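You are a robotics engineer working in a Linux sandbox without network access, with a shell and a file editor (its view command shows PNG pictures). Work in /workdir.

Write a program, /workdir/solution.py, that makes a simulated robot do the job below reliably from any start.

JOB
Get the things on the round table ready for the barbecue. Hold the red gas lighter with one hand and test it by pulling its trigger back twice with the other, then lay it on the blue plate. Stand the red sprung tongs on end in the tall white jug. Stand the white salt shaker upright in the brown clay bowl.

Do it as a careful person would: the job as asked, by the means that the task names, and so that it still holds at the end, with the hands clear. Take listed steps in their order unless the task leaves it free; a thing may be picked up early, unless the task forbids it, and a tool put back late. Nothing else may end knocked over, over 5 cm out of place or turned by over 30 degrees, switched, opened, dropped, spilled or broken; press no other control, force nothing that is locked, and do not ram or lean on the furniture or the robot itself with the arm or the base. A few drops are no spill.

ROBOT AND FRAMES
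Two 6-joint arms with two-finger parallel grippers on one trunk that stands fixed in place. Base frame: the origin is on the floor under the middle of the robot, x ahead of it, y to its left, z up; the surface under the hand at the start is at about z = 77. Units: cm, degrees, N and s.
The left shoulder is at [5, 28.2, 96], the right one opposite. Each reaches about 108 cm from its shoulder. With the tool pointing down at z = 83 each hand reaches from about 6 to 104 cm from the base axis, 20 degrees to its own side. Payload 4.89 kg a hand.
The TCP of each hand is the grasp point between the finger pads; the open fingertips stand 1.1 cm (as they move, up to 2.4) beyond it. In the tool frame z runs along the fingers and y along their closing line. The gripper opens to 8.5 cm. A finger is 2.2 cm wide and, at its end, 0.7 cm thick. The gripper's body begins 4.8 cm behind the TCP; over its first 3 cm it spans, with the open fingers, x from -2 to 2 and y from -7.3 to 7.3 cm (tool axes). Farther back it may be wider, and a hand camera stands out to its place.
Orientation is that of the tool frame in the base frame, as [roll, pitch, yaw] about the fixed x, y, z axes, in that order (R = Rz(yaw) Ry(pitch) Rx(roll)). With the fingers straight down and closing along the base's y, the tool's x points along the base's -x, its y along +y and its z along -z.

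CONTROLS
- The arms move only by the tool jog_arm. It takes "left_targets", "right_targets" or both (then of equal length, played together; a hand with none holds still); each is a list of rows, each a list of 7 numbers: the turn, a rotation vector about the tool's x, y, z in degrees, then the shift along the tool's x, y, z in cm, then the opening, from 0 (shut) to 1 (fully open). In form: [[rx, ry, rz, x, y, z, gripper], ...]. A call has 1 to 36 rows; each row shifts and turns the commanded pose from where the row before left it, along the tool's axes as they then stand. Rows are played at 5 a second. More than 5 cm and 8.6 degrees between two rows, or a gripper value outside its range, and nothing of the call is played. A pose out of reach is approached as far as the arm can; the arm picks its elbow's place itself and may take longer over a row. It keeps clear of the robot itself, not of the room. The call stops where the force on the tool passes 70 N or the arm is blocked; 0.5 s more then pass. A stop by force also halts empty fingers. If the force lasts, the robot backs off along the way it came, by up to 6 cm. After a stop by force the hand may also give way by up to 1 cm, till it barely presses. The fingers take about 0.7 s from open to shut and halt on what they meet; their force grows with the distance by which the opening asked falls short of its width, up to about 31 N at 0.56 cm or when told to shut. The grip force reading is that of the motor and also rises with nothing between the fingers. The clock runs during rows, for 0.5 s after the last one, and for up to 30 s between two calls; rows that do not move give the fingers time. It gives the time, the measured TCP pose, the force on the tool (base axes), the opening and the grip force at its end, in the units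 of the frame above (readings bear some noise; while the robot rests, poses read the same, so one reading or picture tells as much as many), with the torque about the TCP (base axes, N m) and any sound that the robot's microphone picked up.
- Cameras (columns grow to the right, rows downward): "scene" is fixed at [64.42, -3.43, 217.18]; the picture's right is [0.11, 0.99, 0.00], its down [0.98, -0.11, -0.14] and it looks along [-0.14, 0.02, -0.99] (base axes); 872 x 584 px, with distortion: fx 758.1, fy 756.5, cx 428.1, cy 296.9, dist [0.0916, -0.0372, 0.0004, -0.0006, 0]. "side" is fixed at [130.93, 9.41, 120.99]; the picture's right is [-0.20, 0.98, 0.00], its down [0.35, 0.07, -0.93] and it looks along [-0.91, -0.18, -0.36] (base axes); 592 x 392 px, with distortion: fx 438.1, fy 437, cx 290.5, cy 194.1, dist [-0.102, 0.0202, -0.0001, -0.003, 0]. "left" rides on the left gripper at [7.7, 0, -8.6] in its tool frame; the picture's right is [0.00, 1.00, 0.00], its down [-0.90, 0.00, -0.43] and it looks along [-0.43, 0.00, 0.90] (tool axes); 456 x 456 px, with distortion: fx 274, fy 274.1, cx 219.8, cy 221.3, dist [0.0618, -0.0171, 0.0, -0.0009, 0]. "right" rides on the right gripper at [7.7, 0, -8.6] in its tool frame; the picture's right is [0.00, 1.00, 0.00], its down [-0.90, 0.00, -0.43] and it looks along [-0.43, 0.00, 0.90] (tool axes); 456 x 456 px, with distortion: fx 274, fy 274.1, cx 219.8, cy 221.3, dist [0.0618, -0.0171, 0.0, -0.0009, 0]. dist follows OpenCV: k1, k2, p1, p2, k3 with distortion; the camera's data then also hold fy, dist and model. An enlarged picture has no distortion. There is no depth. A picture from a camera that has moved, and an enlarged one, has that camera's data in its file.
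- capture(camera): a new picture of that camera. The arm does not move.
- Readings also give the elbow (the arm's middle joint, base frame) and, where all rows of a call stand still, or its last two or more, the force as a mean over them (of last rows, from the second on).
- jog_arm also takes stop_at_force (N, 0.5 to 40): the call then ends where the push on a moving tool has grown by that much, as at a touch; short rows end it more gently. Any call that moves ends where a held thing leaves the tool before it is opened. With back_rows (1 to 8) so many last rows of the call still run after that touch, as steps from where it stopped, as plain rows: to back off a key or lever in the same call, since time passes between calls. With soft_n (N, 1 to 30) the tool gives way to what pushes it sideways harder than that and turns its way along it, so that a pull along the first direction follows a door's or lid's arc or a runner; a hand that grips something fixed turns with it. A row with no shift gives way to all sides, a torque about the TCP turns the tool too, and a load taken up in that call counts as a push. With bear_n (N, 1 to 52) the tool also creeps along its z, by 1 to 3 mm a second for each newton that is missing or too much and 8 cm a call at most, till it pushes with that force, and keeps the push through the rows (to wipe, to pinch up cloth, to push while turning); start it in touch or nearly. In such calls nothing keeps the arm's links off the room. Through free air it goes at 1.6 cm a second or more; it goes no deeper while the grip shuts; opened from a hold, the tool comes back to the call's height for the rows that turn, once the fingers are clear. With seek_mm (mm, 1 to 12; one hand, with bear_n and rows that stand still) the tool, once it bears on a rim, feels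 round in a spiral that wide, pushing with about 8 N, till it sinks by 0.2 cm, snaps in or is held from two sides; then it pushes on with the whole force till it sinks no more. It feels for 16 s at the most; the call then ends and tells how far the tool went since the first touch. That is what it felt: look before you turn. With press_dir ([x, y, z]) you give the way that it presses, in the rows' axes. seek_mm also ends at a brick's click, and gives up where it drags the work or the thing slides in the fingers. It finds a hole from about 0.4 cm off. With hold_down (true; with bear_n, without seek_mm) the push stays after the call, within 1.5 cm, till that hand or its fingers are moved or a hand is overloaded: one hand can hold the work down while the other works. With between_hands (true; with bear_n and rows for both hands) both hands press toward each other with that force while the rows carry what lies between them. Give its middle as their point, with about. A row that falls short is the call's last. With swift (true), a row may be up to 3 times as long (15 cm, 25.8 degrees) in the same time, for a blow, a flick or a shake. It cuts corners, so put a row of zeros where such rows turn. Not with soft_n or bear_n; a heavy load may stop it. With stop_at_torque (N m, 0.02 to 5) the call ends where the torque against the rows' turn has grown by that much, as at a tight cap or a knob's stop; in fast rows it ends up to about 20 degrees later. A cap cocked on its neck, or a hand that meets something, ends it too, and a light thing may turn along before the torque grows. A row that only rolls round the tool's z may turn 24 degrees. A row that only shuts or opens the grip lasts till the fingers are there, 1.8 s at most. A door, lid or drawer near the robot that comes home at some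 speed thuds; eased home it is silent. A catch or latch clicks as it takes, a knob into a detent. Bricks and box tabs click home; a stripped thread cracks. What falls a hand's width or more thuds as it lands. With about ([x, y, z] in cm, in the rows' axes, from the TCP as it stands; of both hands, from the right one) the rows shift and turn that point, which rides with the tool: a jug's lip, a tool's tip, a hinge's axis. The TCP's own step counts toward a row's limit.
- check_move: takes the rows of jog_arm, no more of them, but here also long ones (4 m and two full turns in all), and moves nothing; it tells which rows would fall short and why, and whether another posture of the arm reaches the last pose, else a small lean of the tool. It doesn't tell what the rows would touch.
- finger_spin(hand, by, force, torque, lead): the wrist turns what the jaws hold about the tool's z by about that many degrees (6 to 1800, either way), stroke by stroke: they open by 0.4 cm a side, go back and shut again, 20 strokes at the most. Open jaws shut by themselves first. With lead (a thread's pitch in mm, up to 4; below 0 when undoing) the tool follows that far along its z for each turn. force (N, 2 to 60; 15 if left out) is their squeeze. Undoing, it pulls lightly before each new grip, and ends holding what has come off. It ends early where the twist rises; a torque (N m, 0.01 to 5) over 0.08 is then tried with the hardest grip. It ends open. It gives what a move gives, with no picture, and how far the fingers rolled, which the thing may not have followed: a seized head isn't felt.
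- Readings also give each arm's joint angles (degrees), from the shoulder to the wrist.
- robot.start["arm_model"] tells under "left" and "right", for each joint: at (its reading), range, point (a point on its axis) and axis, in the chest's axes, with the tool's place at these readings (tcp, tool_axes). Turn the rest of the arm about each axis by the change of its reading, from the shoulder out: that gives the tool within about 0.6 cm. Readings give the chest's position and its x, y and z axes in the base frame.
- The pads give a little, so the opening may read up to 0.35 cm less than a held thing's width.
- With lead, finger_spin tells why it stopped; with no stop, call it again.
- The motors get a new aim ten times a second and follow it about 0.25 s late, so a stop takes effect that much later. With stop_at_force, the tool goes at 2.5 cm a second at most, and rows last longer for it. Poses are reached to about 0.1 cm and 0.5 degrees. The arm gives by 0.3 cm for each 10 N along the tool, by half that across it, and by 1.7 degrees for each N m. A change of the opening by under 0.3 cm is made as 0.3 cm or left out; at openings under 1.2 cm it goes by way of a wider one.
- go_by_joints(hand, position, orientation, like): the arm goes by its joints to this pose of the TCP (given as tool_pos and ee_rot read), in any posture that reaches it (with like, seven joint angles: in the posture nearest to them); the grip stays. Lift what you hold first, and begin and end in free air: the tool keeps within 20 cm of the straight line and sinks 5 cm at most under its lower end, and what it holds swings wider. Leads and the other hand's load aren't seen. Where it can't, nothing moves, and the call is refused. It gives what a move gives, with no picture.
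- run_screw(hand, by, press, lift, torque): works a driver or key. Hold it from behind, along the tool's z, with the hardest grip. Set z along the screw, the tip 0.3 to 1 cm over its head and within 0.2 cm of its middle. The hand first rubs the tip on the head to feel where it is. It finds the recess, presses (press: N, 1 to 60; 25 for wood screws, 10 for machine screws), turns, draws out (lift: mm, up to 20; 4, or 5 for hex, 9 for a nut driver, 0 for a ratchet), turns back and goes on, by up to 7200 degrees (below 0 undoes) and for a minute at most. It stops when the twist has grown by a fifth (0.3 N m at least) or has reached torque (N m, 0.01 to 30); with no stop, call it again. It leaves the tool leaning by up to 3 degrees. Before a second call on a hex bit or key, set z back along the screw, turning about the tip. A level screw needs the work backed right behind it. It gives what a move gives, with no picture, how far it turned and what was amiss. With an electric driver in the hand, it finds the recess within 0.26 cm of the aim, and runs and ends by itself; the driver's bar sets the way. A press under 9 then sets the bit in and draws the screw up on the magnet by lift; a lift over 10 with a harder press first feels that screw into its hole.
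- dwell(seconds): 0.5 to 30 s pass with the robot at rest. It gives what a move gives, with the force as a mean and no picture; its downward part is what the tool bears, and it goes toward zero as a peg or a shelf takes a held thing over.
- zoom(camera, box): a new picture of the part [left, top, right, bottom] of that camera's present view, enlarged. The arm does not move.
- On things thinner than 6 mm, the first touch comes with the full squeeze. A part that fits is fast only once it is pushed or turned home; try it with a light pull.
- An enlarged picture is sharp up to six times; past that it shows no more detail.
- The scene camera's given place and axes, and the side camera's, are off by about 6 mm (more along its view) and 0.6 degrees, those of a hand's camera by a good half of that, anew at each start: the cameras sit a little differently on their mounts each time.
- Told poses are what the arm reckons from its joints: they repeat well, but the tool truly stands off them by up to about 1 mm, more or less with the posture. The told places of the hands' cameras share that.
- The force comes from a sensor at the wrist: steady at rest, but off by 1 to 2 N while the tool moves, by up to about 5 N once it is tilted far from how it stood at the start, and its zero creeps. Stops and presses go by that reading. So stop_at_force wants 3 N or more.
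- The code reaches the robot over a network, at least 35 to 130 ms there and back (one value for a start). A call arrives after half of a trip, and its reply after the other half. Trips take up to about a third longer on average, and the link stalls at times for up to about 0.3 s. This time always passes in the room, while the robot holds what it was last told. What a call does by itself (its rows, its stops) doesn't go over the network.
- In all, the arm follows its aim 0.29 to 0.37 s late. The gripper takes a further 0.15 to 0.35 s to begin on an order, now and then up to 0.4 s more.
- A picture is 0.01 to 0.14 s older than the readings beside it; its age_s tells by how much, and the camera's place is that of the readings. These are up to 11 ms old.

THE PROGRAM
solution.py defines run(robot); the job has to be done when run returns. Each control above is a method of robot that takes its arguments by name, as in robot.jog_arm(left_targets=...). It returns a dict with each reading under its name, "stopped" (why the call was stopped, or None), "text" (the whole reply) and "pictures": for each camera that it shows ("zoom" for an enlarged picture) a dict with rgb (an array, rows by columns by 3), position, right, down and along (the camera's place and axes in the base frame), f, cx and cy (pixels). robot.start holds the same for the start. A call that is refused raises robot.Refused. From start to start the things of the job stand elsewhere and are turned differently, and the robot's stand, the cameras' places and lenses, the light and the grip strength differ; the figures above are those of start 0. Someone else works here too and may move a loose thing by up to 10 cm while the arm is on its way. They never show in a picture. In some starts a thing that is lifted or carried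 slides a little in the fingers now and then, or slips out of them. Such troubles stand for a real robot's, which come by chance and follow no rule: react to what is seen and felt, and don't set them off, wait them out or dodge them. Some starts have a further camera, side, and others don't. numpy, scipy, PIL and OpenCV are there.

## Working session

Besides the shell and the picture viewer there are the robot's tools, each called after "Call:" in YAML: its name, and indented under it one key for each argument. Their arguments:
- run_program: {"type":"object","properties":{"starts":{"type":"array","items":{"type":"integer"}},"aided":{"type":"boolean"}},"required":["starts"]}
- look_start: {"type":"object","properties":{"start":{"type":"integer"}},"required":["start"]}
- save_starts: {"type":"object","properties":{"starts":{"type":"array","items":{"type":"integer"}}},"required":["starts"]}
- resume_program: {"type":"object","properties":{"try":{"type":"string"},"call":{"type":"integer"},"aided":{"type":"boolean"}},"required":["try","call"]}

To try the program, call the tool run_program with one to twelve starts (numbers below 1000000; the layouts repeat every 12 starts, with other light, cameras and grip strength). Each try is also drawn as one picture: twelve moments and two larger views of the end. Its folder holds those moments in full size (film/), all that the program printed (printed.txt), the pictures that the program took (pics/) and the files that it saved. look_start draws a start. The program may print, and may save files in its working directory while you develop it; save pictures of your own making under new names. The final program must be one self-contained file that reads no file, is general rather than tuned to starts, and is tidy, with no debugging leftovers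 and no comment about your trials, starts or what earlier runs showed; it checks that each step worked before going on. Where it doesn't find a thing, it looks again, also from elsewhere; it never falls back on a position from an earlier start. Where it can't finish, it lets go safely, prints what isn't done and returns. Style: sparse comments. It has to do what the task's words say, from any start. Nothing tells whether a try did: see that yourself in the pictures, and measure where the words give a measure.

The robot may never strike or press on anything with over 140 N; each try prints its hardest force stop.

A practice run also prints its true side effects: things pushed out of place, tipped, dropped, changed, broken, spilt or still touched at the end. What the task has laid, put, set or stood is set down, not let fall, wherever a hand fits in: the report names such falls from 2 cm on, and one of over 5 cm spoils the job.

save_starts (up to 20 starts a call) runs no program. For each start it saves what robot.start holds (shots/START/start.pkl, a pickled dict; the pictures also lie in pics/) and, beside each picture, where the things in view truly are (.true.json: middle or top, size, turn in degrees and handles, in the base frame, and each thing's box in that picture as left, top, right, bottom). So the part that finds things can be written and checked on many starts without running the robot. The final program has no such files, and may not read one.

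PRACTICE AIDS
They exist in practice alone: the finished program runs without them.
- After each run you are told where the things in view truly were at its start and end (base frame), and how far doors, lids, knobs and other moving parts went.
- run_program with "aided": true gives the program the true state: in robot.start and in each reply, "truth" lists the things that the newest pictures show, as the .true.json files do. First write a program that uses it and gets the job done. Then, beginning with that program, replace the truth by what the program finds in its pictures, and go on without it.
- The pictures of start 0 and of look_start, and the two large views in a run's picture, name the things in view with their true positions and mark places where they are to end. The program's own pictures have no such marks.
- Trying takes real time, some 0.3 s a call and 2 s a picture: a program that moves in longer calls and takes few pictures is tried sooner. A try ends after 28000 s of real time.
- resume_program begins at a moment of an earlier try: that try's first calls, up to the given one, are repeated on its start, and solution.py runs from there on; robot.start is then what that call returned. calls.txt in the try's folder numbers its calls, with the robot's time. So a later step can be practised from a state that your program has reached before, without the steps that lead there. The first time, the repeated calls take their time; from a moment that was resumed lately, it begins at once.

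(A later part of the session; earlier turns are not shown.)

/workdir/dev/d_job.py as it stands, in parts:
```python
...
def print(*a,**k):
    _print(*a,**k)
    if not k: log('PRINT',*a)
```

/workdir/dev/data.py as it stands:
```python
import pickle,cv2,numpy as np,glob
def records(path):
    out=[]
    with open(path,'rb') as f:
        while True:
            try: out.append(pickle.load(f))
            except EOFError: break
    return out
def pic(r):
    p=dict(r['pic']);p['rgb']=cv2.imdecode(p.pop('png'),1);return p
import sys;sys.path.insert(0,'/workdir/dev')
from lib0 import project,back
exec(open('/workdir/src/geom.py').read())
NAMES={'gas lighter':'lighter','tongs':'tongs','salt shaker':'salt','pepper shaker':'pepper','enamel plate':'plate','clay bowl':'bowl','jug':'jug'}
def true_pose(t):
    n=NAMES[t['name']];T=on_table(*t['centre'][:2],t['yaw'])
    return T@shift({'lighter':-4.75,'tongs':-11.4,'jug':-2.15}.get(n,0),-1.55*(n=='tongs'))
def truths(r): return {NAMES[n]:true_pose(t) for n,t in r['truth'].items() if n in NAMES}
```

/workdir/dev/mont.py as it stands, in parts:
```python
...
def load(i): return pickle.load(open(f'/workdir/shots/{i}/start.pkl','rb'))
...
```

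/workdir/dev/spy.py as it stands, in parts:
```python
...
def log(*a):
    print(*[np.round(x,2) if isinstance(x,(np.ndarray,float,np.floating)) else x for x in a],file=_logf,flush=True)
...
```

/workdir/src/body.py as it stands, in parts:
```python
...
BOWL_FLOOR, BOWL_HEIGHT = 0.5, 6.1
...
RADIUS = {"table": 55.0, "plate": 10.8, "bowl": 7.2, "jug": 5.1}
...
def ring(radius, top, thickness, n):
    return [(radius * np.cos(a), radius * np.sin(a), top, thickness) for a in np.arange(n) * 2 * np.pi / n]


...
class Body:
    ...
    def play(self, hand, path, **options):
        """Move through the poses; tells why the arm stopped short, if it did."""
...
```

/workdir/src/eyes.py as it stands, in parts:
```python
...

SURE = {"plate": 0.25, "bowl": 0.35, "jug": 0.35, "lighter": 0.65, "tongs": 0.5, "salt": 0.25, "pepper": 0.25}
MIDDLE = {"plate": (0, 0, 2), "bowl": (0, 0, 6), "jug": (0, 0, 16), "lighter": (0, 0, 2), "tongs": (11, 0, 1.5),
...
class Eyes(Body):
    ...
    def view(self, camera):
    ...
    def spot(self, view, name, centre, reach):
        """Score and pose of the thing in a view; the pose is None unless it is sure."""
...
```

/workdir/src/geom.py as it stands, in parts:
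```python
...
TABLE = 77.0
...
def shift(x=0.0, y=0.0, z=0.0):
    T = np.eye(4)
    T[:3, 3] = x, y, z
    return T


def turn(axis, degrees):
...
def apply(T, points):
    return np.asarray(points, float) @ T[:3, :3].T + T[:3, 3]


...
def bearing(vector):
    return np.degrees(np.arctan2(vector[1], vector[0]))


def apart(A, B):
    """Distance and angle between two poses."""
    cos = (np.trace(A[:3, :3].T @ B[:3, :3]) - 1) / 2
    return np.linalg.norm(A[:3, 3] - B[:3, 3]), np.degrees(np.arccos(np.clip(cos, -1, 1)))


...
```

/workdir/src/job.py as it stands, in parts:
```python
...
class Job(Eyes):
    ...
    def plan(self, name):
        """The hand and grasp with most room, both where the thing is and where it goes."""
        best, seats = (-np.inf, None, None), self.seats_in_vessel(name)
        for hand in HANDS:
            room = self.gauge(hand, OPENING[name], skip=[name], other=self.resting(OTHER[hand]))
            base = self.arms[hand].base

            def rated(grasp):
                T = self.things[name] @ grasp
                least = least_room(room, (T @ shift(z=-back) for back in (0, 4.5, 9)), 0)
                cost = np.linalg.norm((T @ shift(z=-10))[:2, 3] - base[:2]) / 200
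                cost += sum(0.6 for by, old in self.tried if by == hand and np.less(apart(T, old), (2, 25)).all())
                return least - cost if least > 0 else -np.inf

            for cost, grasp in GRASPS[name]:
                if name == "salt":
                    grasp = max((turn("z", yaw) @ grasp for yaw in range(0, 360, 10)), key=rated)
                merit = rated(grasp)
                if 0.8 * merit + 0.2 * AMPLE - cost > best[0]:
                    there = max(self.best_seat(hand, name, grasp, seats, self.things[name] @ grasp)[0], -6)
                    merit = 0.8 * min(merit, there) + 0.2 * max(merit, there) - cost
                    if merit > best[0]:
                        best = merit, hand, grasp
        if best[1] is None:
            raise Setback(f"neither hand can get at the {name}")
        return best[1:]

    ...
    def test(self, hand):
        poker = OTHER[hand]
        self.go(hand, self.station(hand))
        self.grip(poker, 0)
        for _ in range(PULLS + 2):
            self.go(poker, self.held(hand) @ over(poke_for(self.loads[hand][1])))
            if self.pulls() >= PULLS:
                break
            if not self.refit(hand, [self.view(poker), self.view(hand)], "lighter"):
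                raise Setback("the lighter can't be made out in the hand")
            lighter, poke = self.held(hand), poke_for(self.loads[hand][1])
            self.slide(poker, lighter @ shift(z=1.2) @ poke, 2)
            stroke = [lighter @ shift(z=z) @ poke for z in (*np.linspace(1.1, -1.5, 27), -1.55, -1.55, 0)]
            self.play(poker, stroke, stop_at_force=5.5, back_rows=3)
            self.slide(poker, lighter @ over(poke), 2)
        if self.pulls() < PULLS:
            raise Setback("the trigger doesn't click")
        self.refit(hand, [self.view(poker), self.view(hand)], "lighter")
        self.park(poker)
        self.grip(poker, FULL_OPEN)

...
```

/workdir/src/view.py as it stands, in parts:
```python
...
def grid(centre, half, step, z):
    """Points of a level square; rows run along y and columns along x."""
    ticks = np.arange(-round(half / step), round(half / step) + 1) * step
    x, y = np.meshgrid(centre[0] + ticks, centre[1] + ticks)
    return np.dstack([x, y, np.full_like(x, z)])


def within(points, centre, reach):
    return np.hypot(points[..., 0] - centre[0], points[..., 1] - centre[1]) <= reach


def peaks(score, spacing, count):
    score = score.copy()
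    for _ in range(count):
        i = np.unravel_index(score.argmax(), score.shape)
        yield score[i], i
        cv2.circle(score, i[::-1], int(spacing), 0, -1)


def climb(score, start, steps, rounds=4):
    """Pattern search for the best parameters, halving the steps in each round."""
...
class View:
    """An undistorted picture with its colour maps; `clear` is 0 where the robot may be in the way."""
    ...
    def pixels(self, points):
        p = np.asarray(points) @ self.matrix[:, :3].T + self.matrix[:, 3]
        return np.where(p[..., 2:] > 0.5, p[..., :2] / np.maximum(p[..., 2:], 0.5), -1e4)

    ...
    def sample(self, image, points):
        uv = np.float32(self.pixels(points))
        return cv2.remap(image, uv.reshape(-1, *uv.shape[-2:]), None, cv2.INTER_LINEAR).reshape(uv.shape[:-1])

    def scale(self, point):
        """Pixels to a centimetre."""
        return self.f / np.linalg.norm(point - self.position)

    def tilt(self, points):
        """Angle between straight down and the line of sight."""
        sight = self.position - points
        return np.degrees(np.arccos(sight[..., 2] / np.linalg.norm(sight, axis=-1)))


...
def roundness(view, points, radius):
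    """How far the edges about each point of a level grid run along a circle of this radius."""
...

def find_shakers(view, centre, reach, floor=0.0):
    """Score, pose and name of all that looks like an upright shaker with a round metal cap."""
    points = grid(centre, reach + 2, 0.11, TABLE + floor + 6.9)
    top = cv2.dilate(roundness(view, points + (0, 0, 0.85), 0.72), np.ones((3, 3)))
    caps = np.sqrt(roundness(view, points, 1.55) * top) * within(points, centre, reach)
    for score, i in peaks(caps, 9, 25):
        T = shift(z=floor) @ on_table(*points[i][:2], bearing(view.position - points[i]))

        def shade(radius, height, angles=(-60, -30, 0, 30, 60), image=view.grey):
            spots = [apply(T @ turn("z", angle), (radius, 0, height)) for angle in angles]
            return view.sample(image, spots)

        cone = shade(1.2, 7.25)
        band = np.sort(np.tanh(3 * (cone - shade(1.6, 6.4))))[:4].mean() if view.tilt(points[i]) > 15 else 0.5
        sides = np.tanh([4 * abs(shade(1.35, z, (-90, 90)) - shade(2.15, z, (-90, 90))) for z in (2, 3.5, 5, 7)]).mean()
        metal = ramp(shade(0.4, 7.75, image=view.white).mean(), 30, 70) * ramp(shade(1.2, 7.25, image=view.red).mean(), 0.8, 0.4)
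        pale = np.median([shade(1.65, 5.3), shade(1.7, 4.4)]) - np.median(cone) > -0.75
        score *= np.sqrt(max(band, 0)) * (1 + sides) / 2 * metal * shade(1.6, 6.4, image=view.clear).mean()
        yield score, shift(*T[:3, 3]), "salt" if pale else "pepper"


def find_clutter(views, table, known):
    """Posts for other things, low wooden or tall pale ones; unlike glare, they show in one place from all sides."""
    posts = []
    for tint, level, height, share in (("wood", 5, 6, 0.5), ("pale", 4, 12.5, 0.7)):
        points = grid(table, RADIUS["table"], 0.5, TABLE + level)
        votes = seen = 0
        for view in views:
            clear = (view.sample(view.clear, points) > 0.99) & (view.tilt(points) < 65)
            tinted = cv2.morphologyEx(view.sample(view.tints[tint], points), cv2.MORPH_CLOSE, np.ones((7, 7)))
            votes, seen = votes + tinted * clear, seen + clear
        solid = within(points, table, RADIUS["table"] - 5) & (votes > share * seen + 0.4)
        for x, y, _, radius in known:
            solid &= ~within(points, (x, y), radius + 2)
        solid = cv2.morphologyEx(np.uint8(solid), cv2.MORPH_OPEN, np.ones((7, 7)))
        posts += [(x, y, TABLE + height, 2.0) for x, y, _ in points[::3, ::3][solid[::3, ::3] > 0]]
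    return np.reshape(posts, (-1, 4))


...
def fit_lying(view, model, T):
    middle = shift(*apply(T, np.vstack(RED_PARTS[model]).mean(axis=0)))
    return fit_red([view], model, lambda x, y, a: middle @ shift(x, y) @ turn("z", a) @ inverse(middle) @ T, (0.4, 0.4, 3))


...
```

```bash
cd /workdir && cat > dev/ld.py <<'E'
import sys;sys.path.insert(0,'/workdir/dev')
from data import *
for f in ('body','view','eyes','job'): exec(open(f'/workdir/src/{f}.py').read())
np.set_printoptions(linewidth=200,suppress=True,precision=2)
class Fake:
    Refused=RuntimeError
    def __init__(s,n): s.start=pickle.load(open(f'/workdir/shots/{n if n<20 else n%12}/start.pkl','rb'))
_j={}
def state(r,n):
    if n not in _j: _j[n]=Job(Fake(n))
    j=_j[n];j.now=r['now'];j.loads=dict(r['loads']);j.things=dict(r['things']);j.mounts=dict(r['mounts']);j.clutter=r['clutter'];j.table=r['table'];return j
def view_of(r,n):
    j=state(r,n);j.robot.capture=lambda camera:{'pictures':{camera:pic(r)}}
    return j.view(r['camera'])
def show(ims,cols,out='/workdir/dev/a.png'):
    ims=[np.uint8(np.clip(i if i.ndim==3 else np.dstack([i]*3),0,255)) for i in ims]
    while len(ims)%cols: ims.append(ims[0]*0)
    cv2.imwrite(out,np.vstack([np.hstack(ims[i:i+cols]) for i in range(0,len(ims),cols)]))
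def undist(r):
    p=pic(r);K=np.array([[p['f'],0,p['cx']],[0,p['fy'],p['cy']],[0,0,1]]);return cv2.undistort(p['rgb'],K,np.array(p['dist']))[...,::-1].copy()
def at_call(run,call): return [r for r in records(f'/workdir/runs/{run}/data.pkl') if r['call']==call][0]
E
cat > /tmp/c.py <<'E'
exec(open('/workdir/dev/ld.py').read())
ims=[]
for n,c in ((2,118),(6,129),(6,140),(8,103),(8,114),(9,103),(10,104),(10,117)):
    r=at_call(f'014_start{n}',c);v=view_of(r,n);T=r['things']['salt']
    f=sorted(find_shakers(v,T[:3,3],3),key=lambda f:-f[0])[:2]
    print(n,c,round(float(v.tilt(T[:3,3]+(0,0,7)))),[(round(float(s),2),(P[:2,3]-T[:2,3]).round(1),k) for s,P,k in f])
    im=undist(r);im[v.clear<.5]=im[v.clear<.5]*0.7+(60,0,0);u=v.pixels(T[:3,3]+(0,0,5)).astype(int)
    ims.append(cv2.resize(cv2.getRectSubPix(im,(200,200),tuple(map(float,u))),(300,300)))
show(ims,4)
E
python3 /tmp/c.py
```

```text
2 118 64 [(0.12, array([ 0. , -0.1]), 'salt'), (0.09, array([ 0.7, -1. ]), 'salt')]
6 129 31 [(0.23, array([-0.2, -0.1]), 'salt'), (0.21, array([-1.6,  0.3]), 'pepper')]
6 140 24 [(0.31, array([-1.3, -0.7]), 'pepper'), (0.12, array([-2.5, -1.5]), 'salt')]
8 103 20 [(0.2, array([ 2.3, -1.9]), 'salt'), (0.14, array([-1.4, -0.8]), 'salt')]
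8 114 26 [(0.01, array([0.3, 1.5]), 'pepper'), (0.01, array([ 0.4, -2.9]), 'salt')]
9 103 28 [(0.37, array([ 1.9, -2.3]), 'salt'), (0.15, array([ 0.9, -2.4]), 'salt')]
10 104 12 [(0.4, array([ 0.7, -2.6]), 'salt'), (0.38, array([0., 0.]), 'salt')]
10 117 13 [(0.41, array([0. , 0.1]), 'salt'), (0.36, array([ 0.5, -2.5]), 'salt')]
```

View /workdir/dev/a.png

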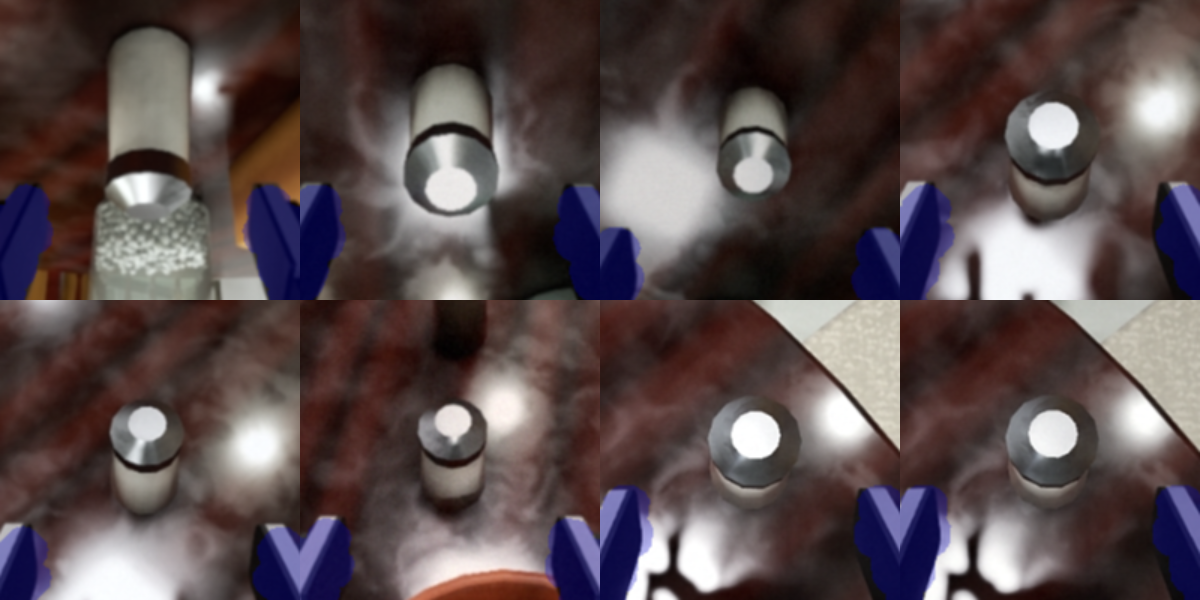

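```bash
cd /workdir && cat > /tmp/c.py <<'E'
exec(open('/workdir/dev/ld.py').read())
ims=[]
for n,c in ((2,118),(6,129),(8,103),(10,104)):
    r=at_call(f'014_start{n}',c);v=view_of(r,n);T=r['things']['salt'];P=truths(r)['salt'][:3,3]
    # align on the top disc
    pts=grid(P,1.0,0.03,TABLE+7.7)
    def sc(x):
        a=np.array(ring(1,0,0,24))[:,:3];c0=np.array([P[0]+x[0],P[1]+x[1],TABLE+7.7])
        return np.tanh(3*abs(v.sample(v.grey,c0+0.62*a)-v.sample(v.grey,c0+0.85*a))).mean()
    s,x=climb(sc,[0,0],[.1,.1]);P=P+(*x,0);print(n,x,s)
    im=undist(r);u=v.pixels(P+(0,0,4.5));k=3.2 if n==2 else 4.5;o=u-200/k
    big=cv2.warpAffine(im,np.array([[k,0,-k*o[0]],[0,k,-k*o[1]]]),(400,400),flags=cv2.INTER_CUBIC);ims.append(big.copy())
    for rad,z,col in ((0.73,7.7,(0,0,255)),(1.6,6.9,(0,255,0)),(1.6,6.0,(255,0,0)),(1.85,5.2,(0,255,255)),(1.85,0,(255,0,255))):
        for q in (v.pixels(P+np.array(ring(rad,z,0,40))[:,:3])-o)*k: cv2.circle(big,tuple(q.round().astype(int)),1,col,-1)
    ims.append(big)
show(ims[::2]+ims[1::2],4)
E
python3 /tmp/c.py
```

```text
2 [-0.1  -0.04] 0.38646576
6 [-0.06 -0.08] 0.8438304
8 [-0.1   0.24] 0.95883846
10 [-0.23  0.18] 0.9745984
```

View /workdir/dev/a.png

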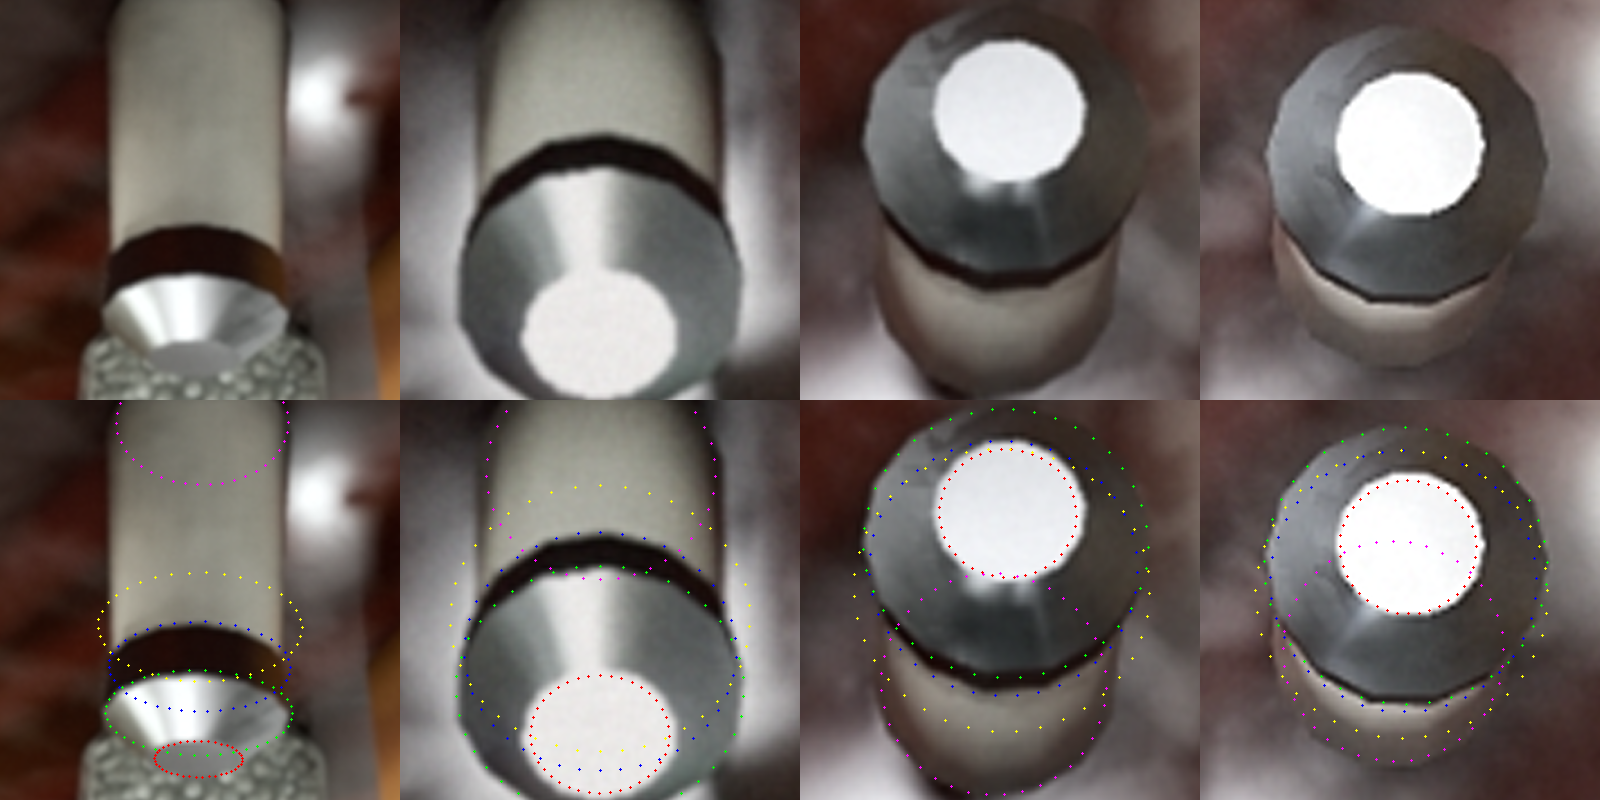

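```bash
cd /workdir && cat > dev/shk4.py <<'E'
exec(open('/workdir/dev/ld.py').read())
import re
def cands(view,centre,reach,floor):
    points = grid(centre, reach + 2, 0.11, TABLE + floor + 6.9)
    top = cv2.dilate(roundness(view, points + (0, 0, 0.85), 0.75), np.ones((3, 3)))
    caps = np.sqrt(roundness(view, points, 1.57) * top) * within(points, centre, reach)
    return [(s,points[i]) for s,i in peaks(caps, 9, 25)]
out=[]
for path in sorted(glob.glob('runs/014_start*/data.pkl')+glob.glob('runs/011_start*/data.pkl')):
    n=int(re.search(r'start(\d+)',path)[1])
    for r in records(path):
        t=r['truth'];
        if 'salt shaker' not in t or any(l[0]=='salt' for l in r['loads'].values()): continue
        if not ({'salt shaker','pepper shaker'}&set(r['seen'])): continue
        if r['call']>20 and r['call']<90: continue
        v=view_of(r,n);tr=truths(r);S=tr['salt'][:3,3];floor=BOWL_FLOOR if t['salt shaker']['centre'][2]>81.1 else 0
        near=np.linalg.norm(v.position-S)<48
        c=cands(v,S,13 if near else 25,floor)
        out.append(dict(n=n,call=r['call'],cam=r['camera'],floor=floor,c=c,tr={k:T[:3,3] for k,T in tr.items()},table=r['table'],
            v=dict(position=v.position,f=v.f,matrix=v.matrix,grey=np.float16(v.grey),clear=np.uint8(v.clear),white=np.uint8(v.white),red=np.float16(v.red))))
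pickle.dump(out,open('/tmp/shk4.pkl','wb'));print(len(out))
E
time python3 dev/shk4.py
```

```text
215
real	0m44.166s
user	0m42.479s
sys	0m4.138s
```

```bash
cd /workdir && cat > dev/shk5.py <<'E'
exec(open('/workdir/dev/ld.py').read())
D=pickle.load(open('/tmp/shk4.pkl','rb'))
def mk(d):
    v=View.__new__(View);v.__dict__.update({k:(np.float32(x) if isinstance(x,np.ndarray) and x.ndim==2 and x.shape[0]>4 else x) for k,x in d.items()});return v
def feats(view,foot):
    T=shift(*foot)@turn('z',bearing(view.position-foot))
    w=max(0.13,0.9/view.scale(foot+(0,0,7)));tilt=view.tilt(foot+(0,0,7))
    offs=grid((0,0),0.3,0.06,0).reshape(-1,1,3)
    def shade(radius,height,angles,image=view.grey):
        a=np.radians(angles);P=np.column_stack([radius*np.cos(a),radius*np.sin(a),height+0*a])
        return view.sample(image,apply(T,P)+offs)
    allr=np.arange(0,360,22.5);front=np.arange(-60,61,20);back=np.arange(80,281,20)
    def step(a,b): return np.tanh(2.5*(a-b))
    top=abs(step(shade(.78-w,7.72,allr),shade(.78+w,7.72-w,allr))).mean(1)
    flat=shade(.78-1.5*w,7.72,allr).std(1)
    band=shade(1.58,6.48,front);cone=shade(1.58-w,6.9+w,front);body=shade(1.58+w,5.7,front)
    up=step(cone,band).mean(1);low=step(body,band).mean(1)
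    rim=abs(step(shade(1.58-w,6.9+w,back),shade(1.58+w,6.9,back))).mean(1)
    sides=np.mean([abs(step(shade(r-.35,z,np.array([-90,90])),shade(r+.3,z,np.array([-90,90])))).mean(1) for r,z in((1.85,1),(1.8,2.5),(1.72,4),(1.62,5.5))],0)
    i=np.argmax(top+up+rim+.5*np.maximum(low,0)+.5*sides)
    wh=shade(.4,7.72,allr,view.white).mean(1)[i];red=shade(1.2,7.3,allr,view.red).mean(1)[i]
    pale=np.median(np.hstack([shade(1.7,z,front)[i] for z in(3,4,5)]))
    return [top[i],up[i],low[i],rim[i],sides[i],flat[i],wh,red,pale,np.median(cone[i]),tilt,view.scale(foot+(0,0,7)),shade(1.58,6.48,front,view.clear)[i].mean()],foot+offs[i,0]
rows=[];miss=0
for di,d in enumerate(D):
    v=mk(d['v']);tol=3 if d['cam']=='scene' else 1.0;got=set()
    for s,p in d['c']:
        if s<0.05 or not within(p,d['table'],56): continue
        f,foot=feats(v,p-(0,0,6.9));lab=0
        for k,name in ((1,'salt'),(2,'pepper')):
            if name in d['tr']:
                e=np.linalg.norm(foot[:2]-d['tr'][name][:2])
                if e<tol and k not in got: lab=k;got.add(k);err=e
        if lab==0 and d['floor']==0 and any(within(foot,d['tr'][x],RADIUS[x]+1) for x in('plate','bowl','jug') if x in d['tr']): continue
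        rows.append([lab,di,d['cam']=='scene',err if lab else min(np.linalg.norm(foot[:2]-d['tr'][k][:2]) for k in('salt','pepper') if k in d['tr']),s,*f,*foot])
    if 1 not in got and v.sample(v.clear,np.array([d['tr']['salt']+(0,0,7)]))[0]>.5: print('miss',d['n'],d['call'],d['cam'],round(float(v.tilt(d['tr']['salt']))),round(v.scale(d['tr']['salt']),1))
R=np.array(rows,float);np.save('/tmp/shk5.npy',R)
names='err caps top up low rim sides flat white red pale cone tilt scale clear'.split()
for lab in (1,2,0):
    X=R[(R[:,0]==lab)&(R[:,2]==0)][:,3:18];print('label',lab,len(X))
    for q in ((2,10,50,98) if lab else (50,90,99,99.9)): print(q,' '.join(f'{n}={x:.2f}' for n,x in zip(names,np.percentile(X,q,axis=0))))
E
time python3 dev/shk5.py
```

```text
miss 0 95 left 59 2.7
miss 0 100 left 59 2.7
miss 0 109 left 53 3.3
miss 10 1 right 53 3.8
miss 10 5 scene 18 2.9
miss 11 9 right 50 4.5
miss 2 118 right 45 14.2
miss 3 5 scene 21 4.1
miss 3 14 left 47 3.7
miss 7 3 left 58 3.7
miss 7 14 left 52 3.4
label 1 140
2 err=0.03 caps=0.31 top=0.38 up=0.14 low=-0.24 rim=0.29 sides=0.44 flat=0.00 white=92.43 red=-0.06 pale=4.33 cone=4.32 tilt=4.78 scale=3.32 clear=0.86
10 err=0.06 caps=0.54 top=0.47 up=0.79 low=0.66 rim=0.38 sides=0.56 flat=0.00 white=117.68 red=-0.02 pale=4.59 cone=4.72 tilt=19.75 scale=3.87 clear=1.00
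50 err=0.21 caps=0.64 top=0.68 up=0.99 low=0.97 rim=0.59 sides=0.79 flat=0.03 white=212.79 red=0.06 pale=4.97 cone=5.05 tilt=42.24 scale=7.27 clear=1.00
98 err=0.86 caps=0.78 top=0.96 up=1.00 low=1.00 rim=0.86 sides=0.98 flat=0.27 white=254.56 red=0.24 pale=5.25 cone=5.42 tilt=66.21 scale=19.92 clear=1.00
label 2 58
2 err=0.03 caps=0.33 top=0.34 up=0.77 low=-0.27 rim=0.32 sides=0.45 flat=0.00 white=129.63 red=-0.02 pale=3.48 cone=4.79 tilt=32.67 scale=3.60 clear=0.88
10 err=0.08 caps=0.46 top=0.41 up=0.97 low=-0.00 rim=0.39 sides=0.62 flat=0.01 white=138.34 red=0.01 pale=3.53 cone=4.98 tilt=39.38 scale=3.77 clear=1.00
50 err=0.26 caps=0.61 top=0.55 up=1.00 low=0.55 rim=0.55 sides=0.86 flat=0.03 white=203.28 red=0.06 pale=3.70 cone=5.15 tilt=49.62 scale=5.52 clear=1.00
98 err=0.88 caps=0.74 top=0.80 up=1.00 low=0.75 rim=0.80 sides=1.00 flat=0.19 white=253.31 red=0.21 pale=3.93 cone=5.45 tilt=58.01 scale=12.09 clear=1.00
label 0 4335
50 err=10.31 caps=0.25 top=0.28 up=0.11 low=0.09 rim=0.30 sides=0.39 flat=0.09 white=40.49 red=0.27 pale=4.26 cone=4.25 tilt=42.53 scale=6.43 clear=1.00
90 err=21.82 caps=0.33 top=0.55 up=0.55 low=0.52 rim=0.53 sides=0.66 flat=0.27 white=180.04 red=0.51 pale=4.88 cone=5.10 tilt=57.49 scale=15.51 clear=1.00
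99 err=24.97 caps=0.54 top=0.73 up=0.97 low=0.80 rim=0.70 sides=0.92 flat=0.79 white=251.50 red=0.72 pale=5.50 cone=5.50 tilt=67.66 scale=22.90 clear=1.00
99.9 err=25.34 caps=0.67 top=0.84 up=1.00 low=0.94 rim=0.82 sides=0.98 flat=1.83 white=254.11 red=1.37 pale=5.59 cone=5.60 tilt=71.28 scale=33.95 clear=1.00
real	0m15.736s
user	0m15.387s
sys	0m0.507s
```

```bash
cd /workdir && cat > dev/shk6.py <<'E'
import numpy as np
np.set_printoptions(linewidth=200,suppress=True,precision=2)
R=np.load('/tmp/shk5.npy');names='err caps top up low rim sides flat white red pale cone tilt scale clear'.split()
F={n:R[:,3+i] for i,n in enumerate(names)};lab=R[:,0]
def ramp(v,a,b): return np.clip((v-a)/(b-a),0,1)
def rep(s,title):
    pos=s[lab>0];far=s[(lab==0)&(F['err']>4)];
    beat=0
    for di in np.unique(R[:,1]):
        m=R[:,1]==di;p=m&(lab==1)
        if p.any():
            near=m&(lab==0)&(np.hypot(R[:,18]-R[p,18][0],R[:,19]-R[p,19][0])<4)
            beat+=near.any() and s[near].max()>s[p][0]
    close=s[(lab==1)&(F['scale']>7)]
    print(title,'pos',np.percentile(pos,[2,5,10,50]),'close',np.sort(close)[:5],'far neg',np.sort(far)[::-1][:10],'beaten',beat)
band=np.where(F['tilt']>14,np.maximum(F['up'],0),np.maximum(F['up'],.6))
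metal=ramp(F['white'],50,90)*ramp(F['red'],.6,.3)
rep(F['caps'],'caps')
rep(F['caps']*metal,'caps*metal')
rep(F['caps']*metal*band**.5,'+band')
rep(F['caps']*metal*band**.5*(1+F['sides'])/2,'+sides')
rep(F['caps']*metal*band**.5*(F['top']+F['rim']+F['sides'])/2,'+all')
rep(metal*(F['caps']*band*F['top']*F['rim']*F['sides'])**.2,'geo')
rep(metal*(F['caps']*(F['top']+F['rim']+F['sides']+2*band)/5),'sum')
rep(metal*F['caps']*band**.5*F['sides']**.5,'s2')
X=np.column_stack([F['caps'],F['top'],band,F['rim'],F['sides'],np.minimum(F['flat'],.3),metal,F['clear'],np.ones(len(R))]);m=(lab>0)|(F['err']>4);y=(lab>0)*1.
w=np.zeros(X.shape[1])
for _ in range(50):
    p=1/(1+np.exp(-X[m]@w));H=X[m].T@(X[m]*(p*(1-p))[:,None])+.02*np.eye(len(w));w+=np.linalg.solve(H,X[m].T@(y[m]-p)-.02*w)
print(w);rep(X@w,'logit')
s=metal*F['caps']*band**.5*(1+F['sides'])/2
print(names)
for i in np.argsort(-s*(lab==0)*(F['err']>4))[:8]: print('neg',R[i,1:3],s[i].round(2),R[i,3:18])
for i in np.argsort(np.where(lab==1,s,9))[:8]: print('pos',R[i,1:3],s[i].round(2),R[i,3:18])
print('pale-cone salt',np.sort((F['pale']-F['cone'])[lab==1])[:6],'pepper',np.sort((F['pale']-F['cone'])[lab==2])[-6:]);print('pale salt',np.sort(F['pale'][lab==1])[:6],np.sort(F['pale'][lab==2])[-6:])
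E
python3 dev/shk6.py
```

```text
caps pos [0.31 0.41 0.53 0.63] close [0.43 0.44 0.54 0.55 0.55] far neg [0.78 0.77 0.76 0.76 0.72 0.7  0.7  0.7  0.7  0.69] beaten 2
caps*metal pos [0.3  0.41 0.51 0.63] close [0.43 0.44 0.54 0.55 0.55] far neg [0.78 0.77 0.76 0.76 0.72 0.7  0.7  0.7  0.7  0.69] beaten 3
+band pos [0.23 0.4  0.49 0.62] close [0.42 0.44 0.5  0.5  0.51] far neg [0.77 0.76 0.75 0.74 0.72 0.7  0.7  0.69 0.69 0.69] beaten 2
+sides pos [0.2  0.35 0.4  0.55] close [0.36 0.37 0.37 0.4  0.4 ] far neg [0.72 0.69 0.68 0.67 0.66 0.65 0.64 0.63 0.63 0.62] beaten 2
+all pos [0.21 0.34 0.44 0.62] close [0.39 0.42 0.43 0.45 0.47] far neg [0.92 0.85 0.83 0.83 0.81 0.77 0.75 0.74 0.74 0.73] beaten 2
geo pos [0.52 0.55 0.59 0.7 ] close [0.53 0.56 0.58 0.58 0.58] far neg [0.84 0.82 0.78 0.78 0.77 0.77 0.77 0.77 0.76 0.75] beaten 2
sum pos [0.17 0.3  0.37 0.5 ] close [0.35 0.36 0.37 0.37 0.39] far neg [0.66 0.64 0.63 0.63 0.62 0.59 0.58 0.57 0.57 0.56] beaten 3
s2 pos [0.2  0.33 0.4  0.55] close [0.33 0.33 0.34 0.37 0.38] far neg [0.72 0.69 0.67 0.66 0.65 0.64 0.64 0.63 0.62 0.61] beaten 2
[  5.17   5.41   4.24  -1.09   3.83  -0.24   2.84  -0.13 -14.2 ]
logit pos [-2.37 -0.71 -0.    1.89] close [-0.    0.21  0.38  0.41  0.55] far neg [3.75 3.28 3.21 3.11 2.83 2.64 2.52 2.33 2.27 2.25] beaten 3
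['err', 'caps', 'top', 'up', 'low', 'rim', 'sides', 'flat', 'white', 'red', 'pale', 'cone', 'tilt', 'scale', 'clear']
neg [70.  1.] 0.72 [ 13.34   0.76   0.7    0.99  -0.05   0.59   0.89   0.01 254.42   0.03   3.46   4.95  20.64   5.55   1.  ]
neg [2. 1.] 0.69 [ 22.88   0.76   0.88   0.95  -0.63   0.74   0.87   0.   253.62  -0.04   3.68   4.71  11.6    5.58   1.  ]
neg [177.   1.] 0.68 [ 12.73   0.78   0.71   0.95  -0.53   0.65   0.76   0.03 225.29  -0.04   3.57   4.68  14.4    4.64   1.  ]
neg [20.  1.] 0.67 [ 23.26   0.72   0.59   0.99   0.2    0.59   0.85   0.01 253.28   0.1    3.65   5.03  21.86   5.26   1.  ]
neg [199.   1.] 0.66 [ 11.38   0.7    0.81   0.98   0.3    0.76   0.9    0.02 210.72  -0.09   3.47   5.02  24.77   5.     1.  ]
neg [205.   0.] 0.65 [ 10.92   0.69   0.57   0.99   0.55   0.58   0.87   0.02 227.19   0.19   3.85   5.22  48.59   5.     1.  ]
neg [179.   0.] 0.64 [ 13.53   0.66   0.51   1.     0.59   0.65   0.93   0.02 216.17   0.03   3.68   5.25  57.35   4.53   1.  ]
neg [33.  0.] 0.63 [ 13.32   0.68   0.66   1.     0.58   0.7    0.85   0.05 236.76   0.06   3.75   5.43  56.77   4.2    1.  ]
pos [200.   0.] 0.0 [ 0.38  0.38  0.52  0.96  0.97  0.36  0.88  0.06 30.76 -0.06  5.13  5.23 52.91  3.76  1.  ]
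pos [63.  0.] 0.0 [  0.98   0.36   0.66  -0.3   -0.22   0.31   0.61   0.15 183.75   0.08   4.73   4.87  48.77   5.81   0.86]
pos [126.   0.] 0.1 [  0.98   0.35   0.47   0.19   0.35   0.27   0.28   0.78 141.17   0.23   4.76   4.31  40.3    6.38   1.  ]
pos [119.   0.] 0.2 [  0.22   0.31   0.46   0.57   0.79   0.67   0.72   0.5  115.48   0.14   5.05   4.76  47.64   5.87   0.57]
pos [41.  0.] 0.22 [  0.46   0.23   0.41   0.96   0.93   0.49   0.92   0.1  116.48   0.1    5.09   5.23  66.93   3.84   1.  ]
pos [40.  0.] 0.26 [  0.54   0.3    0.4    0.95   0.94   0.57   0.76   0.18 138.07   0.04   5.11   5.1   69.42   2.98   1.  ]
pos [93.  0.] 0.28 [  0.29   0.3    0.45   0.99   0.85   0.68   0.86   0.16 106.23  -0.02   5.07   5.39  67.9    3.1    1.  ]
pos [128.   0.] 0.33 [  0.36   0.4    0.54   0.99   0.95   0.38   0.68   0.   253.65   0.07   5.18   5.21  43.61   4.59   1.  ]
pale-cone salt [-0.59 -0.59 -0.57 -0.57 -0.54 -0.49] pepper [-1.29 -1.24 -1.21 -1.2  -1.1  -0.21]
pale salt [2.12 4.29 4.29 4.34 4.38 4.41] [3.88 3.89 3.91 3.91 3.93 3.95]
```

```bash
cd /workdir && python3 - <<'E'
s=open('dev/shk5.py').read()
s=s.replace("def mk(d):","PEP={n:records(f'runs/009_start{n}/data.pkl')[-1]['things']['pepper'][:3,3] for n in range(12)}\nfor d in D: d['tr'].setdefault('pepper',PEP[d['n']])\ndef mk(d):")
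open('dev/shk5.py','w').write(s)
E
python3 dev/shk5.py >/dev/null; python3 dev/shk6.py | cut -c1-200
```

```text
caps pos [0.3  0.36 0.49 0.63] close [0.43 0.44 0.54 0.55 0.55] far neg [0.67 0.64 0.64 0.61 0.6  0.6  0.58 0.58 0.57 0.57] beaten 2
caps*metal pos [0.3  0.35 0.48 0.63] close [0.43 0.44 0.54 0.55 0.55] far neg [0.67 0.64 0.64 0.61 0.6  0.6  0.58 0.58 0.57 0.57] beaten 3
+band pos [0.23 0.34 0.47 0.62] close [0.42 0.44 0.5  0.5  0.51] far neg [0.54 0.54 0.49 0.48 0.47 0.45 0.45 0.44 0.43 0.41] beaten 2
+sides pos [0.2  0.29 0.4  0.55] close [0.36 0.37 0.37 0.4  0.4 ] far neg [0.4  0.38 0.38 0.36 0.33 0.33 0.32 0.32 0.32 0.31] beaten 2
+all pos [0.19 0.29 0.42 0.62] close [0.39 0.42 0.43 0.45 0.47] far neg [0.38 0.36 0.35 0.33 0.33 0.31 0.31 0.31 0.31 0.31] beaten 2
geo pos [0.44 0.54 0.59 0.7 ] close [0.53 0.56 0.58 0.58 0.58] far neg [0.58 0.56 0.56 0.56 0.54 0.54 0.54 0.54 0.53 0.53] beaten 2
sum pos [0.17 0.24 0.36 0.49] close [0.35 0.36 0.37 0.37 0.39] far neg [0.35 0.35 0.34 0.32 0.32 0.3  0.3  0.3  0.26 0.26] beaten 3
s2 pos [0.2  0.28 0.38 0.55] close [0.33 0.33 0.34 0.37 0.38] far neg [0.38 0.37 0.36 0.32 0.31 0.31 0.31 0.3  0.3  0.29] beaten 2
[  8.18   5.2    6.62   2.45   6.47  -4.5    3.06   0.04 -19.23]
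logit pos [-1.1   0.95  2.43  5.18] close [1.32 2.31 2.48 2.57 2.73] far neg [ 0.18  0.03 -0.01 -0.19 -0.35 -0.67 -0.73 -0.76 -0.89 -1.11] beaten 2
['err', 'caps', 'top', 'up', 'low', 'rim', 'sides', 'flat', 'white', 'red', 'pale', 'cone', 'tilt', 'scale', 'clear']
neg [65.  0.] 0.4 [  9.94   0.64   0.44   0.7   -0.36   0.39   0.49   0.04 253.79   0.01   3.95   4.69  33.37  22.65   1.  ]
neg [116.   0.] 0.38 [  7.83   0.67   0.39   0.52  -0.33   0.39   0.58   0.07 244.76   0.09   4.1    4.72  27.91  16.71   1.  ]
neg [31.  0.] 0.38 [  9.74   0.61   0.55   0.31   0.01   0.48   0.59   0.35 207.1    0.25   3.18   3.3   12.09  27.56   0.57]
neg [83.  0.] 0.36 [ 10.6    0.6    0.59   0.8    0.04   0.42   0.34   0.23 201.77   0.18   0.     3.81  33.91  34.05   0.5 ]
neg [77.  0.] 0.33 [ 20.76   0.57   0.25   0.62  -0.71   0.68   0.45   0.06 225.15   0.08   3.62   5.27  40.23   4.74   0.  ]
neg [117.   0.] 0.33 [  7.65   0.64   0.67   0.57  -0.31   0.34   0.35   0.17 209.24   0.08   3.71   4.2   28.08  23.73   1.  ]
neg [188.   0.] 0.32 [  9.17   0.53   0.37   0.73  -0.53   0.57   0.43   0.16 215.81   0.06   4.12   5.01  34.36  17.47   0.49]
neg [87.  0.] 0.32 [  5.93   0.47   0.23   0.55  -0.5    0.49   0.82   0.15 226.98   0.09   4.55   5.17  31.03  16.27   1.  ]
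pos [200.   0.] 0.0 [ 0.38  0.38  0.52  0.96  0.97  0.36  0.88  0.06 30.76 -0.06  5.13  5.23 52.91  3.76  1.  ]
pos [63.  0.] 0.0 [  0.98   0.36   0.66  -0.3   -0.22   0.31   0.61   0.15 183.75   0.08   4.73   4.87  48.77   5.81   0.86]
pos [126.   0.] 0.1 [  0.98   0.35   0.47   0.19   0.35   0.27   0.28   0.78 141.17   0.23   4.76   4.31  40.3    6.38   1.  ]
pos [119.   0.] 0.2 [  0.22   0.31   0.46   0.57   0.79   0.67   0.72   0.5  115.48   0.14   5.05   4.76  47.64   5.87   0.57]
pos [41.  0.] 0.22 [  0.46   0.23   0.41   0.96   0.93   0.49   0.92   0.1  116.48   0.1    5.09   5.23  66.93   3.84   1.  ]
pos [40.  0.] 0.26 [  0.54   0.3    0.4    0.95   0.94   0.57   0.76   0.18 138.07   0.04   5.11   5.1   69.42   2.98   1.  ]
pos [93.  0.] 0.28 [  0.29   0.3    0.45   0.99   0.85   0.68   0.86   0.16 106.23  -0.02   5.07   5.39  67.9    3.1    1.  ]
pos [128.   0.] 0.33 [  0.36   0.4    0.54   0.99   0.95   0.38   0.68   0.   253.65   0.07   5.18   5.21  43.61   4.59   1.  ]
pale-cone salt [-0.59 -0.59 -0.57 -0.57 -0.54 -0.49] pepper [-1.11 -1.1  -1.03 -1.   -0.21 -0.18]
pale salt [2.12 4.29 4.29 4.34 4.38 4.41] [3.89 3.91 3.91 3.91 3.93 3.95]
```

```bash
cd /workdir && python3 - <<'E'
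s=open('src/view.py').read()
a=s.index('def find_shakers');b=s.index('def find_clutter')
s=s[:a]+'''def fit_shaker(view, foot, reach=0.3):
    """Score, pose and name of the upright shaker near `foot`: a flat top, a metal cone, a dark band, a tapered body."""
    T, cap = shift(*foot) @ turn("z", bearing(view.position - foot)), foot + (0, 0, 7)
    offsets = grid((0, 0), reach, 0.06, 0).reshape(-1, 1, 3)
    around, front, back, flanks = np.arange(0, 360, 22.5), np.arange(-60, 61, 20), np.arange(80, 281, 20), (-90, 90)
    w = max(0.13, 0.9 / view.scale(cap))

    def shade(radius, height, angles, image=view.grey):
        a = np.radians(angles)
        return view.sample(image, offsets + apply(T, np.column_stack([radius * np.cos(a), radius * np.sin(a), height + 0 * a])))

    def edge(inner, outer, angles):
        return np.tanh(2.5 * (shade(*inner, angles) - shade(*outer, angles)))

    cone = (1.58 - w, 6.9 + w)
    band = edge(cone, (1.58, 6.48), front).mean(axis=1)
    outline = abs(edge((0.78 - w, 7.72), (0.78 + w, 7.72 - w), around)).mean(axis=1)
    outline += abs(edge(cone, (1.58 + w, 6.9), back)).mean(axis=1)
    for radius, z in ((1.85, 1), (1.8, 2.5), (1.72, 4), (1.62, 5.5)):
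        outline += abs(edge((radius - 0.35, z), (radius + 0.3, z), flanks)).mean(axis=1) / 4
    i = np.argmax(outline + band)
    metal = ramp(shade(0.4, 7.72, around, view.white)[i].mean(), 50, 90) * ramp(shade(*cone, around, view.red)[i].mean(), 0.6, 0.3)
    score = outline[i] / 2 * np.sqrt(max(band[i], 0 if view.tilt(cap) > 14 else 0.6)) * metal
    body = np.median([shade(1.7, z, front)[i] for z in (3, 4, 5)])
    name = "salt" if body > max(np.median(shade(*cone, front)[i]) - 0.85, 4.0) else "pepper"
    return score * shade(1.58, 6.48, front, view.clear)[i].mean(), shift(*foot + offsets[i, 0]), name


def find_shakers(view, centre, reach, floor=0.0):
    points = grid(centre, reach + 2, 0.11, TABLE + floor + 6.9)
    top = cv2.dilate(roundness(view, points + (0, 0, 0.82), 0.75), np.ones((3, 3)))
    caps = np.sqrt(roundness(view, points, 1.57) * top) * within(points, centre, reach)
    for round_cap, i in peaks(caps, 9, 25):
        score, T, name = fit_shaker(view, points[i] - (0, 0, 6.9))
        yield round_cap * score, T, name


'''+s[b:]
open('src/view.py','w').write(s)
s=open('src/eyes.py').read()
s=s.replace('"salt": 0.25, "pepper": 0.25','"salt": 0.33, "pepper": 0.33')
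open('src/eyes.py','w').write(s)
s=open('src/job.py').read()
s=s.replace('''        if name == "salt":
            seen = self.spot(view, name, T[:3, 3], 3)[1]
        else:
            overlap, seen = fit_lying(view, name, T)
            seen = seen if overlap > SURE[name] else None
        if seen is None or np.less((1.2, 8), apart(seen, T)).any():
''','''        score, seen = fit_shaker(view, T[:3, 3], 0.9)[:2] if name == "salt" else fit_lying(view, name, T)
        if score < 0.6 or np.less((1.2, 8), apart(seen, T)).any():
''')
s=s.replace('''(*np.linspace(1.1, -1.5, 27), -1.55, -1.55, 0)]
            self.play(poker, stroke, stop_at_force=5.5, back_rows=3)''','''(*np.linspace(1.1, -1.5, 27), -1.5)]
            self.play(poker, stroke, stop_at_force=5.5, back_rows=1)''')
open('src/job.py','w').write(s)
E
cat > /tmp/c.py <<'E'
exec(open('/workdir/dev/ld.py').read())
import re
rng=np.random.default_rng(0);out={k:[] for k in ('salt','lighter','tongs')};neg=[]
for path in sorted(glob.glob('runs/014_start*')+glob.glob('runs/011_start*')):
    n=int(re.search(r'start(\d+)',path)[1]);R={r['call']:r for r in records(path+'/data.pkl')}
    for name,ok,c in re.findall(r"still_there \['\w+', '(\w+)'\] \((\w+).*call (\d+)",open(path+'/log.txt').read()):
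        r=R[int(c)];v=view_of(r,n);T=r['things'][name]
        if name=='salt':
            s,P,k=fit_shaker(v,T[:3,3],.9);out[name].append((round(float(s),2),round(np.linalg.norm(P[:2,3]-truths(r)['salt'][:2,3]),2),k[0]))
            for a in range(0,360,60): neg.append(fit_shaker(v,apply(T@turn('z',a),(rng.uniform(2.5,6),0,0)),.9)[0])
        else: out[name].append(round(fit_lying(v,name,T)[0],2))
for k in out: print(k,sorted(out[k])[:14])
print('err',sorted(e for _,e,_ in out['salt'])[-6:],'neg',np.sort(neg)[::-1][:12],len(neg))
E
python3 /tmp/c.py 2>&1 | sed 's/np.float64//g'; grep -A12 "pick \['salt'\]  call" runs/014_start6/log.txt | head -16 | cut -c1-170
```

```text
salt [(0.82, (0.19), 's'), (0.83, (0.2), 's'), (0.86, (0.17), 's'), (0.87, (0.13), 's'), (0.91, (0.27), 's'), (0.92, (0.16), 's'), (0.93, (0.09), 's'), (0.94, (0.18), 's'), (0.94, (0.21), 's'), (0.97, (0.08), 's'), (0.97, (0.28), 's'), (0.98, (0.25), 's'), (0.98, (0.27), 's'), (1.03, (0.23), 's')]
lighter [0.85, 0.89, 0.89, 0.89, 0.9, 0.9, 0.9, 0.9, 0.9, 0.91, 0.91, 0.91, 0.91, 0.91]
tongs [0.34, 0.74, 0.74, 0.74, 0.74, 0.74, 0.75, 0.75, 0.75, 0.75, 0.76, 0.76, 0.77, 0.77]
err [(0.28), (0.29), (0.29), (0.29), (0.3), (0.32)] neg [0.72 0.69 0.68 0.66 0.66 0.61 0.6  0.59 0.57 0.56 0.55 0.55] 222
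pick ['salt']  call 108 t 229.8 cpu 1.4
   seat [0.11 1.19] [ 14.  54.  67. 125.  50.  96.]
place ['left'] SETBACK no clear way for the left arm call 108
PRINT Setback: no clear way for the left arm.
   held salt shaker [-0.12  0.08  3.88] tilt 0 believed 0.0 z [81.0, 88.7] open 3.72 42.0 t 232.2 call 109
   held salt shaker [-0.14  0.09  3.78] tilt 0 believed 0.0 z [81.1, 88.8] open 3.72 42.3 t 233.1 call 110
   seat [1.72 2.5 ] [  45.   29.  136.  202.  106. -160.]
   held salt shaker [-0.28  0.08  3.77] tilt 0 believed 0.0 z [84.7, 92.5] open 3.72 42.3 t 240.6 call 111
   held salt shaker [-0.19  0.09  3.83] tilt 0 believed 0.0 z [78.9, 86.6] open 3.72 41.9 t 243.6 call 112
   held salt shaker [-0.2   0.04  3.82] tilt 0 believed 0.0 z [77.0, 84.7] open 3.72 42.7 t 247.3 call 113
   stopped: stopped in row 16 (left hand): the force on the tool changed by as muc call 113
   held salt shaker [-0.2   0.04  3.82] tilt 0 believed 0.0 z [77.0, 84.7] open 3.72 42.4 t 248.4 call 114
   stopped: stopped in row 3 (left hand): the force on the tool changed by as much call 114
--
pick ['salt']  call 157 t 331.0 cpu 5.6
   seat [1.53 1.58] [ 17.  48.  66. 115.  90. -22.]
```

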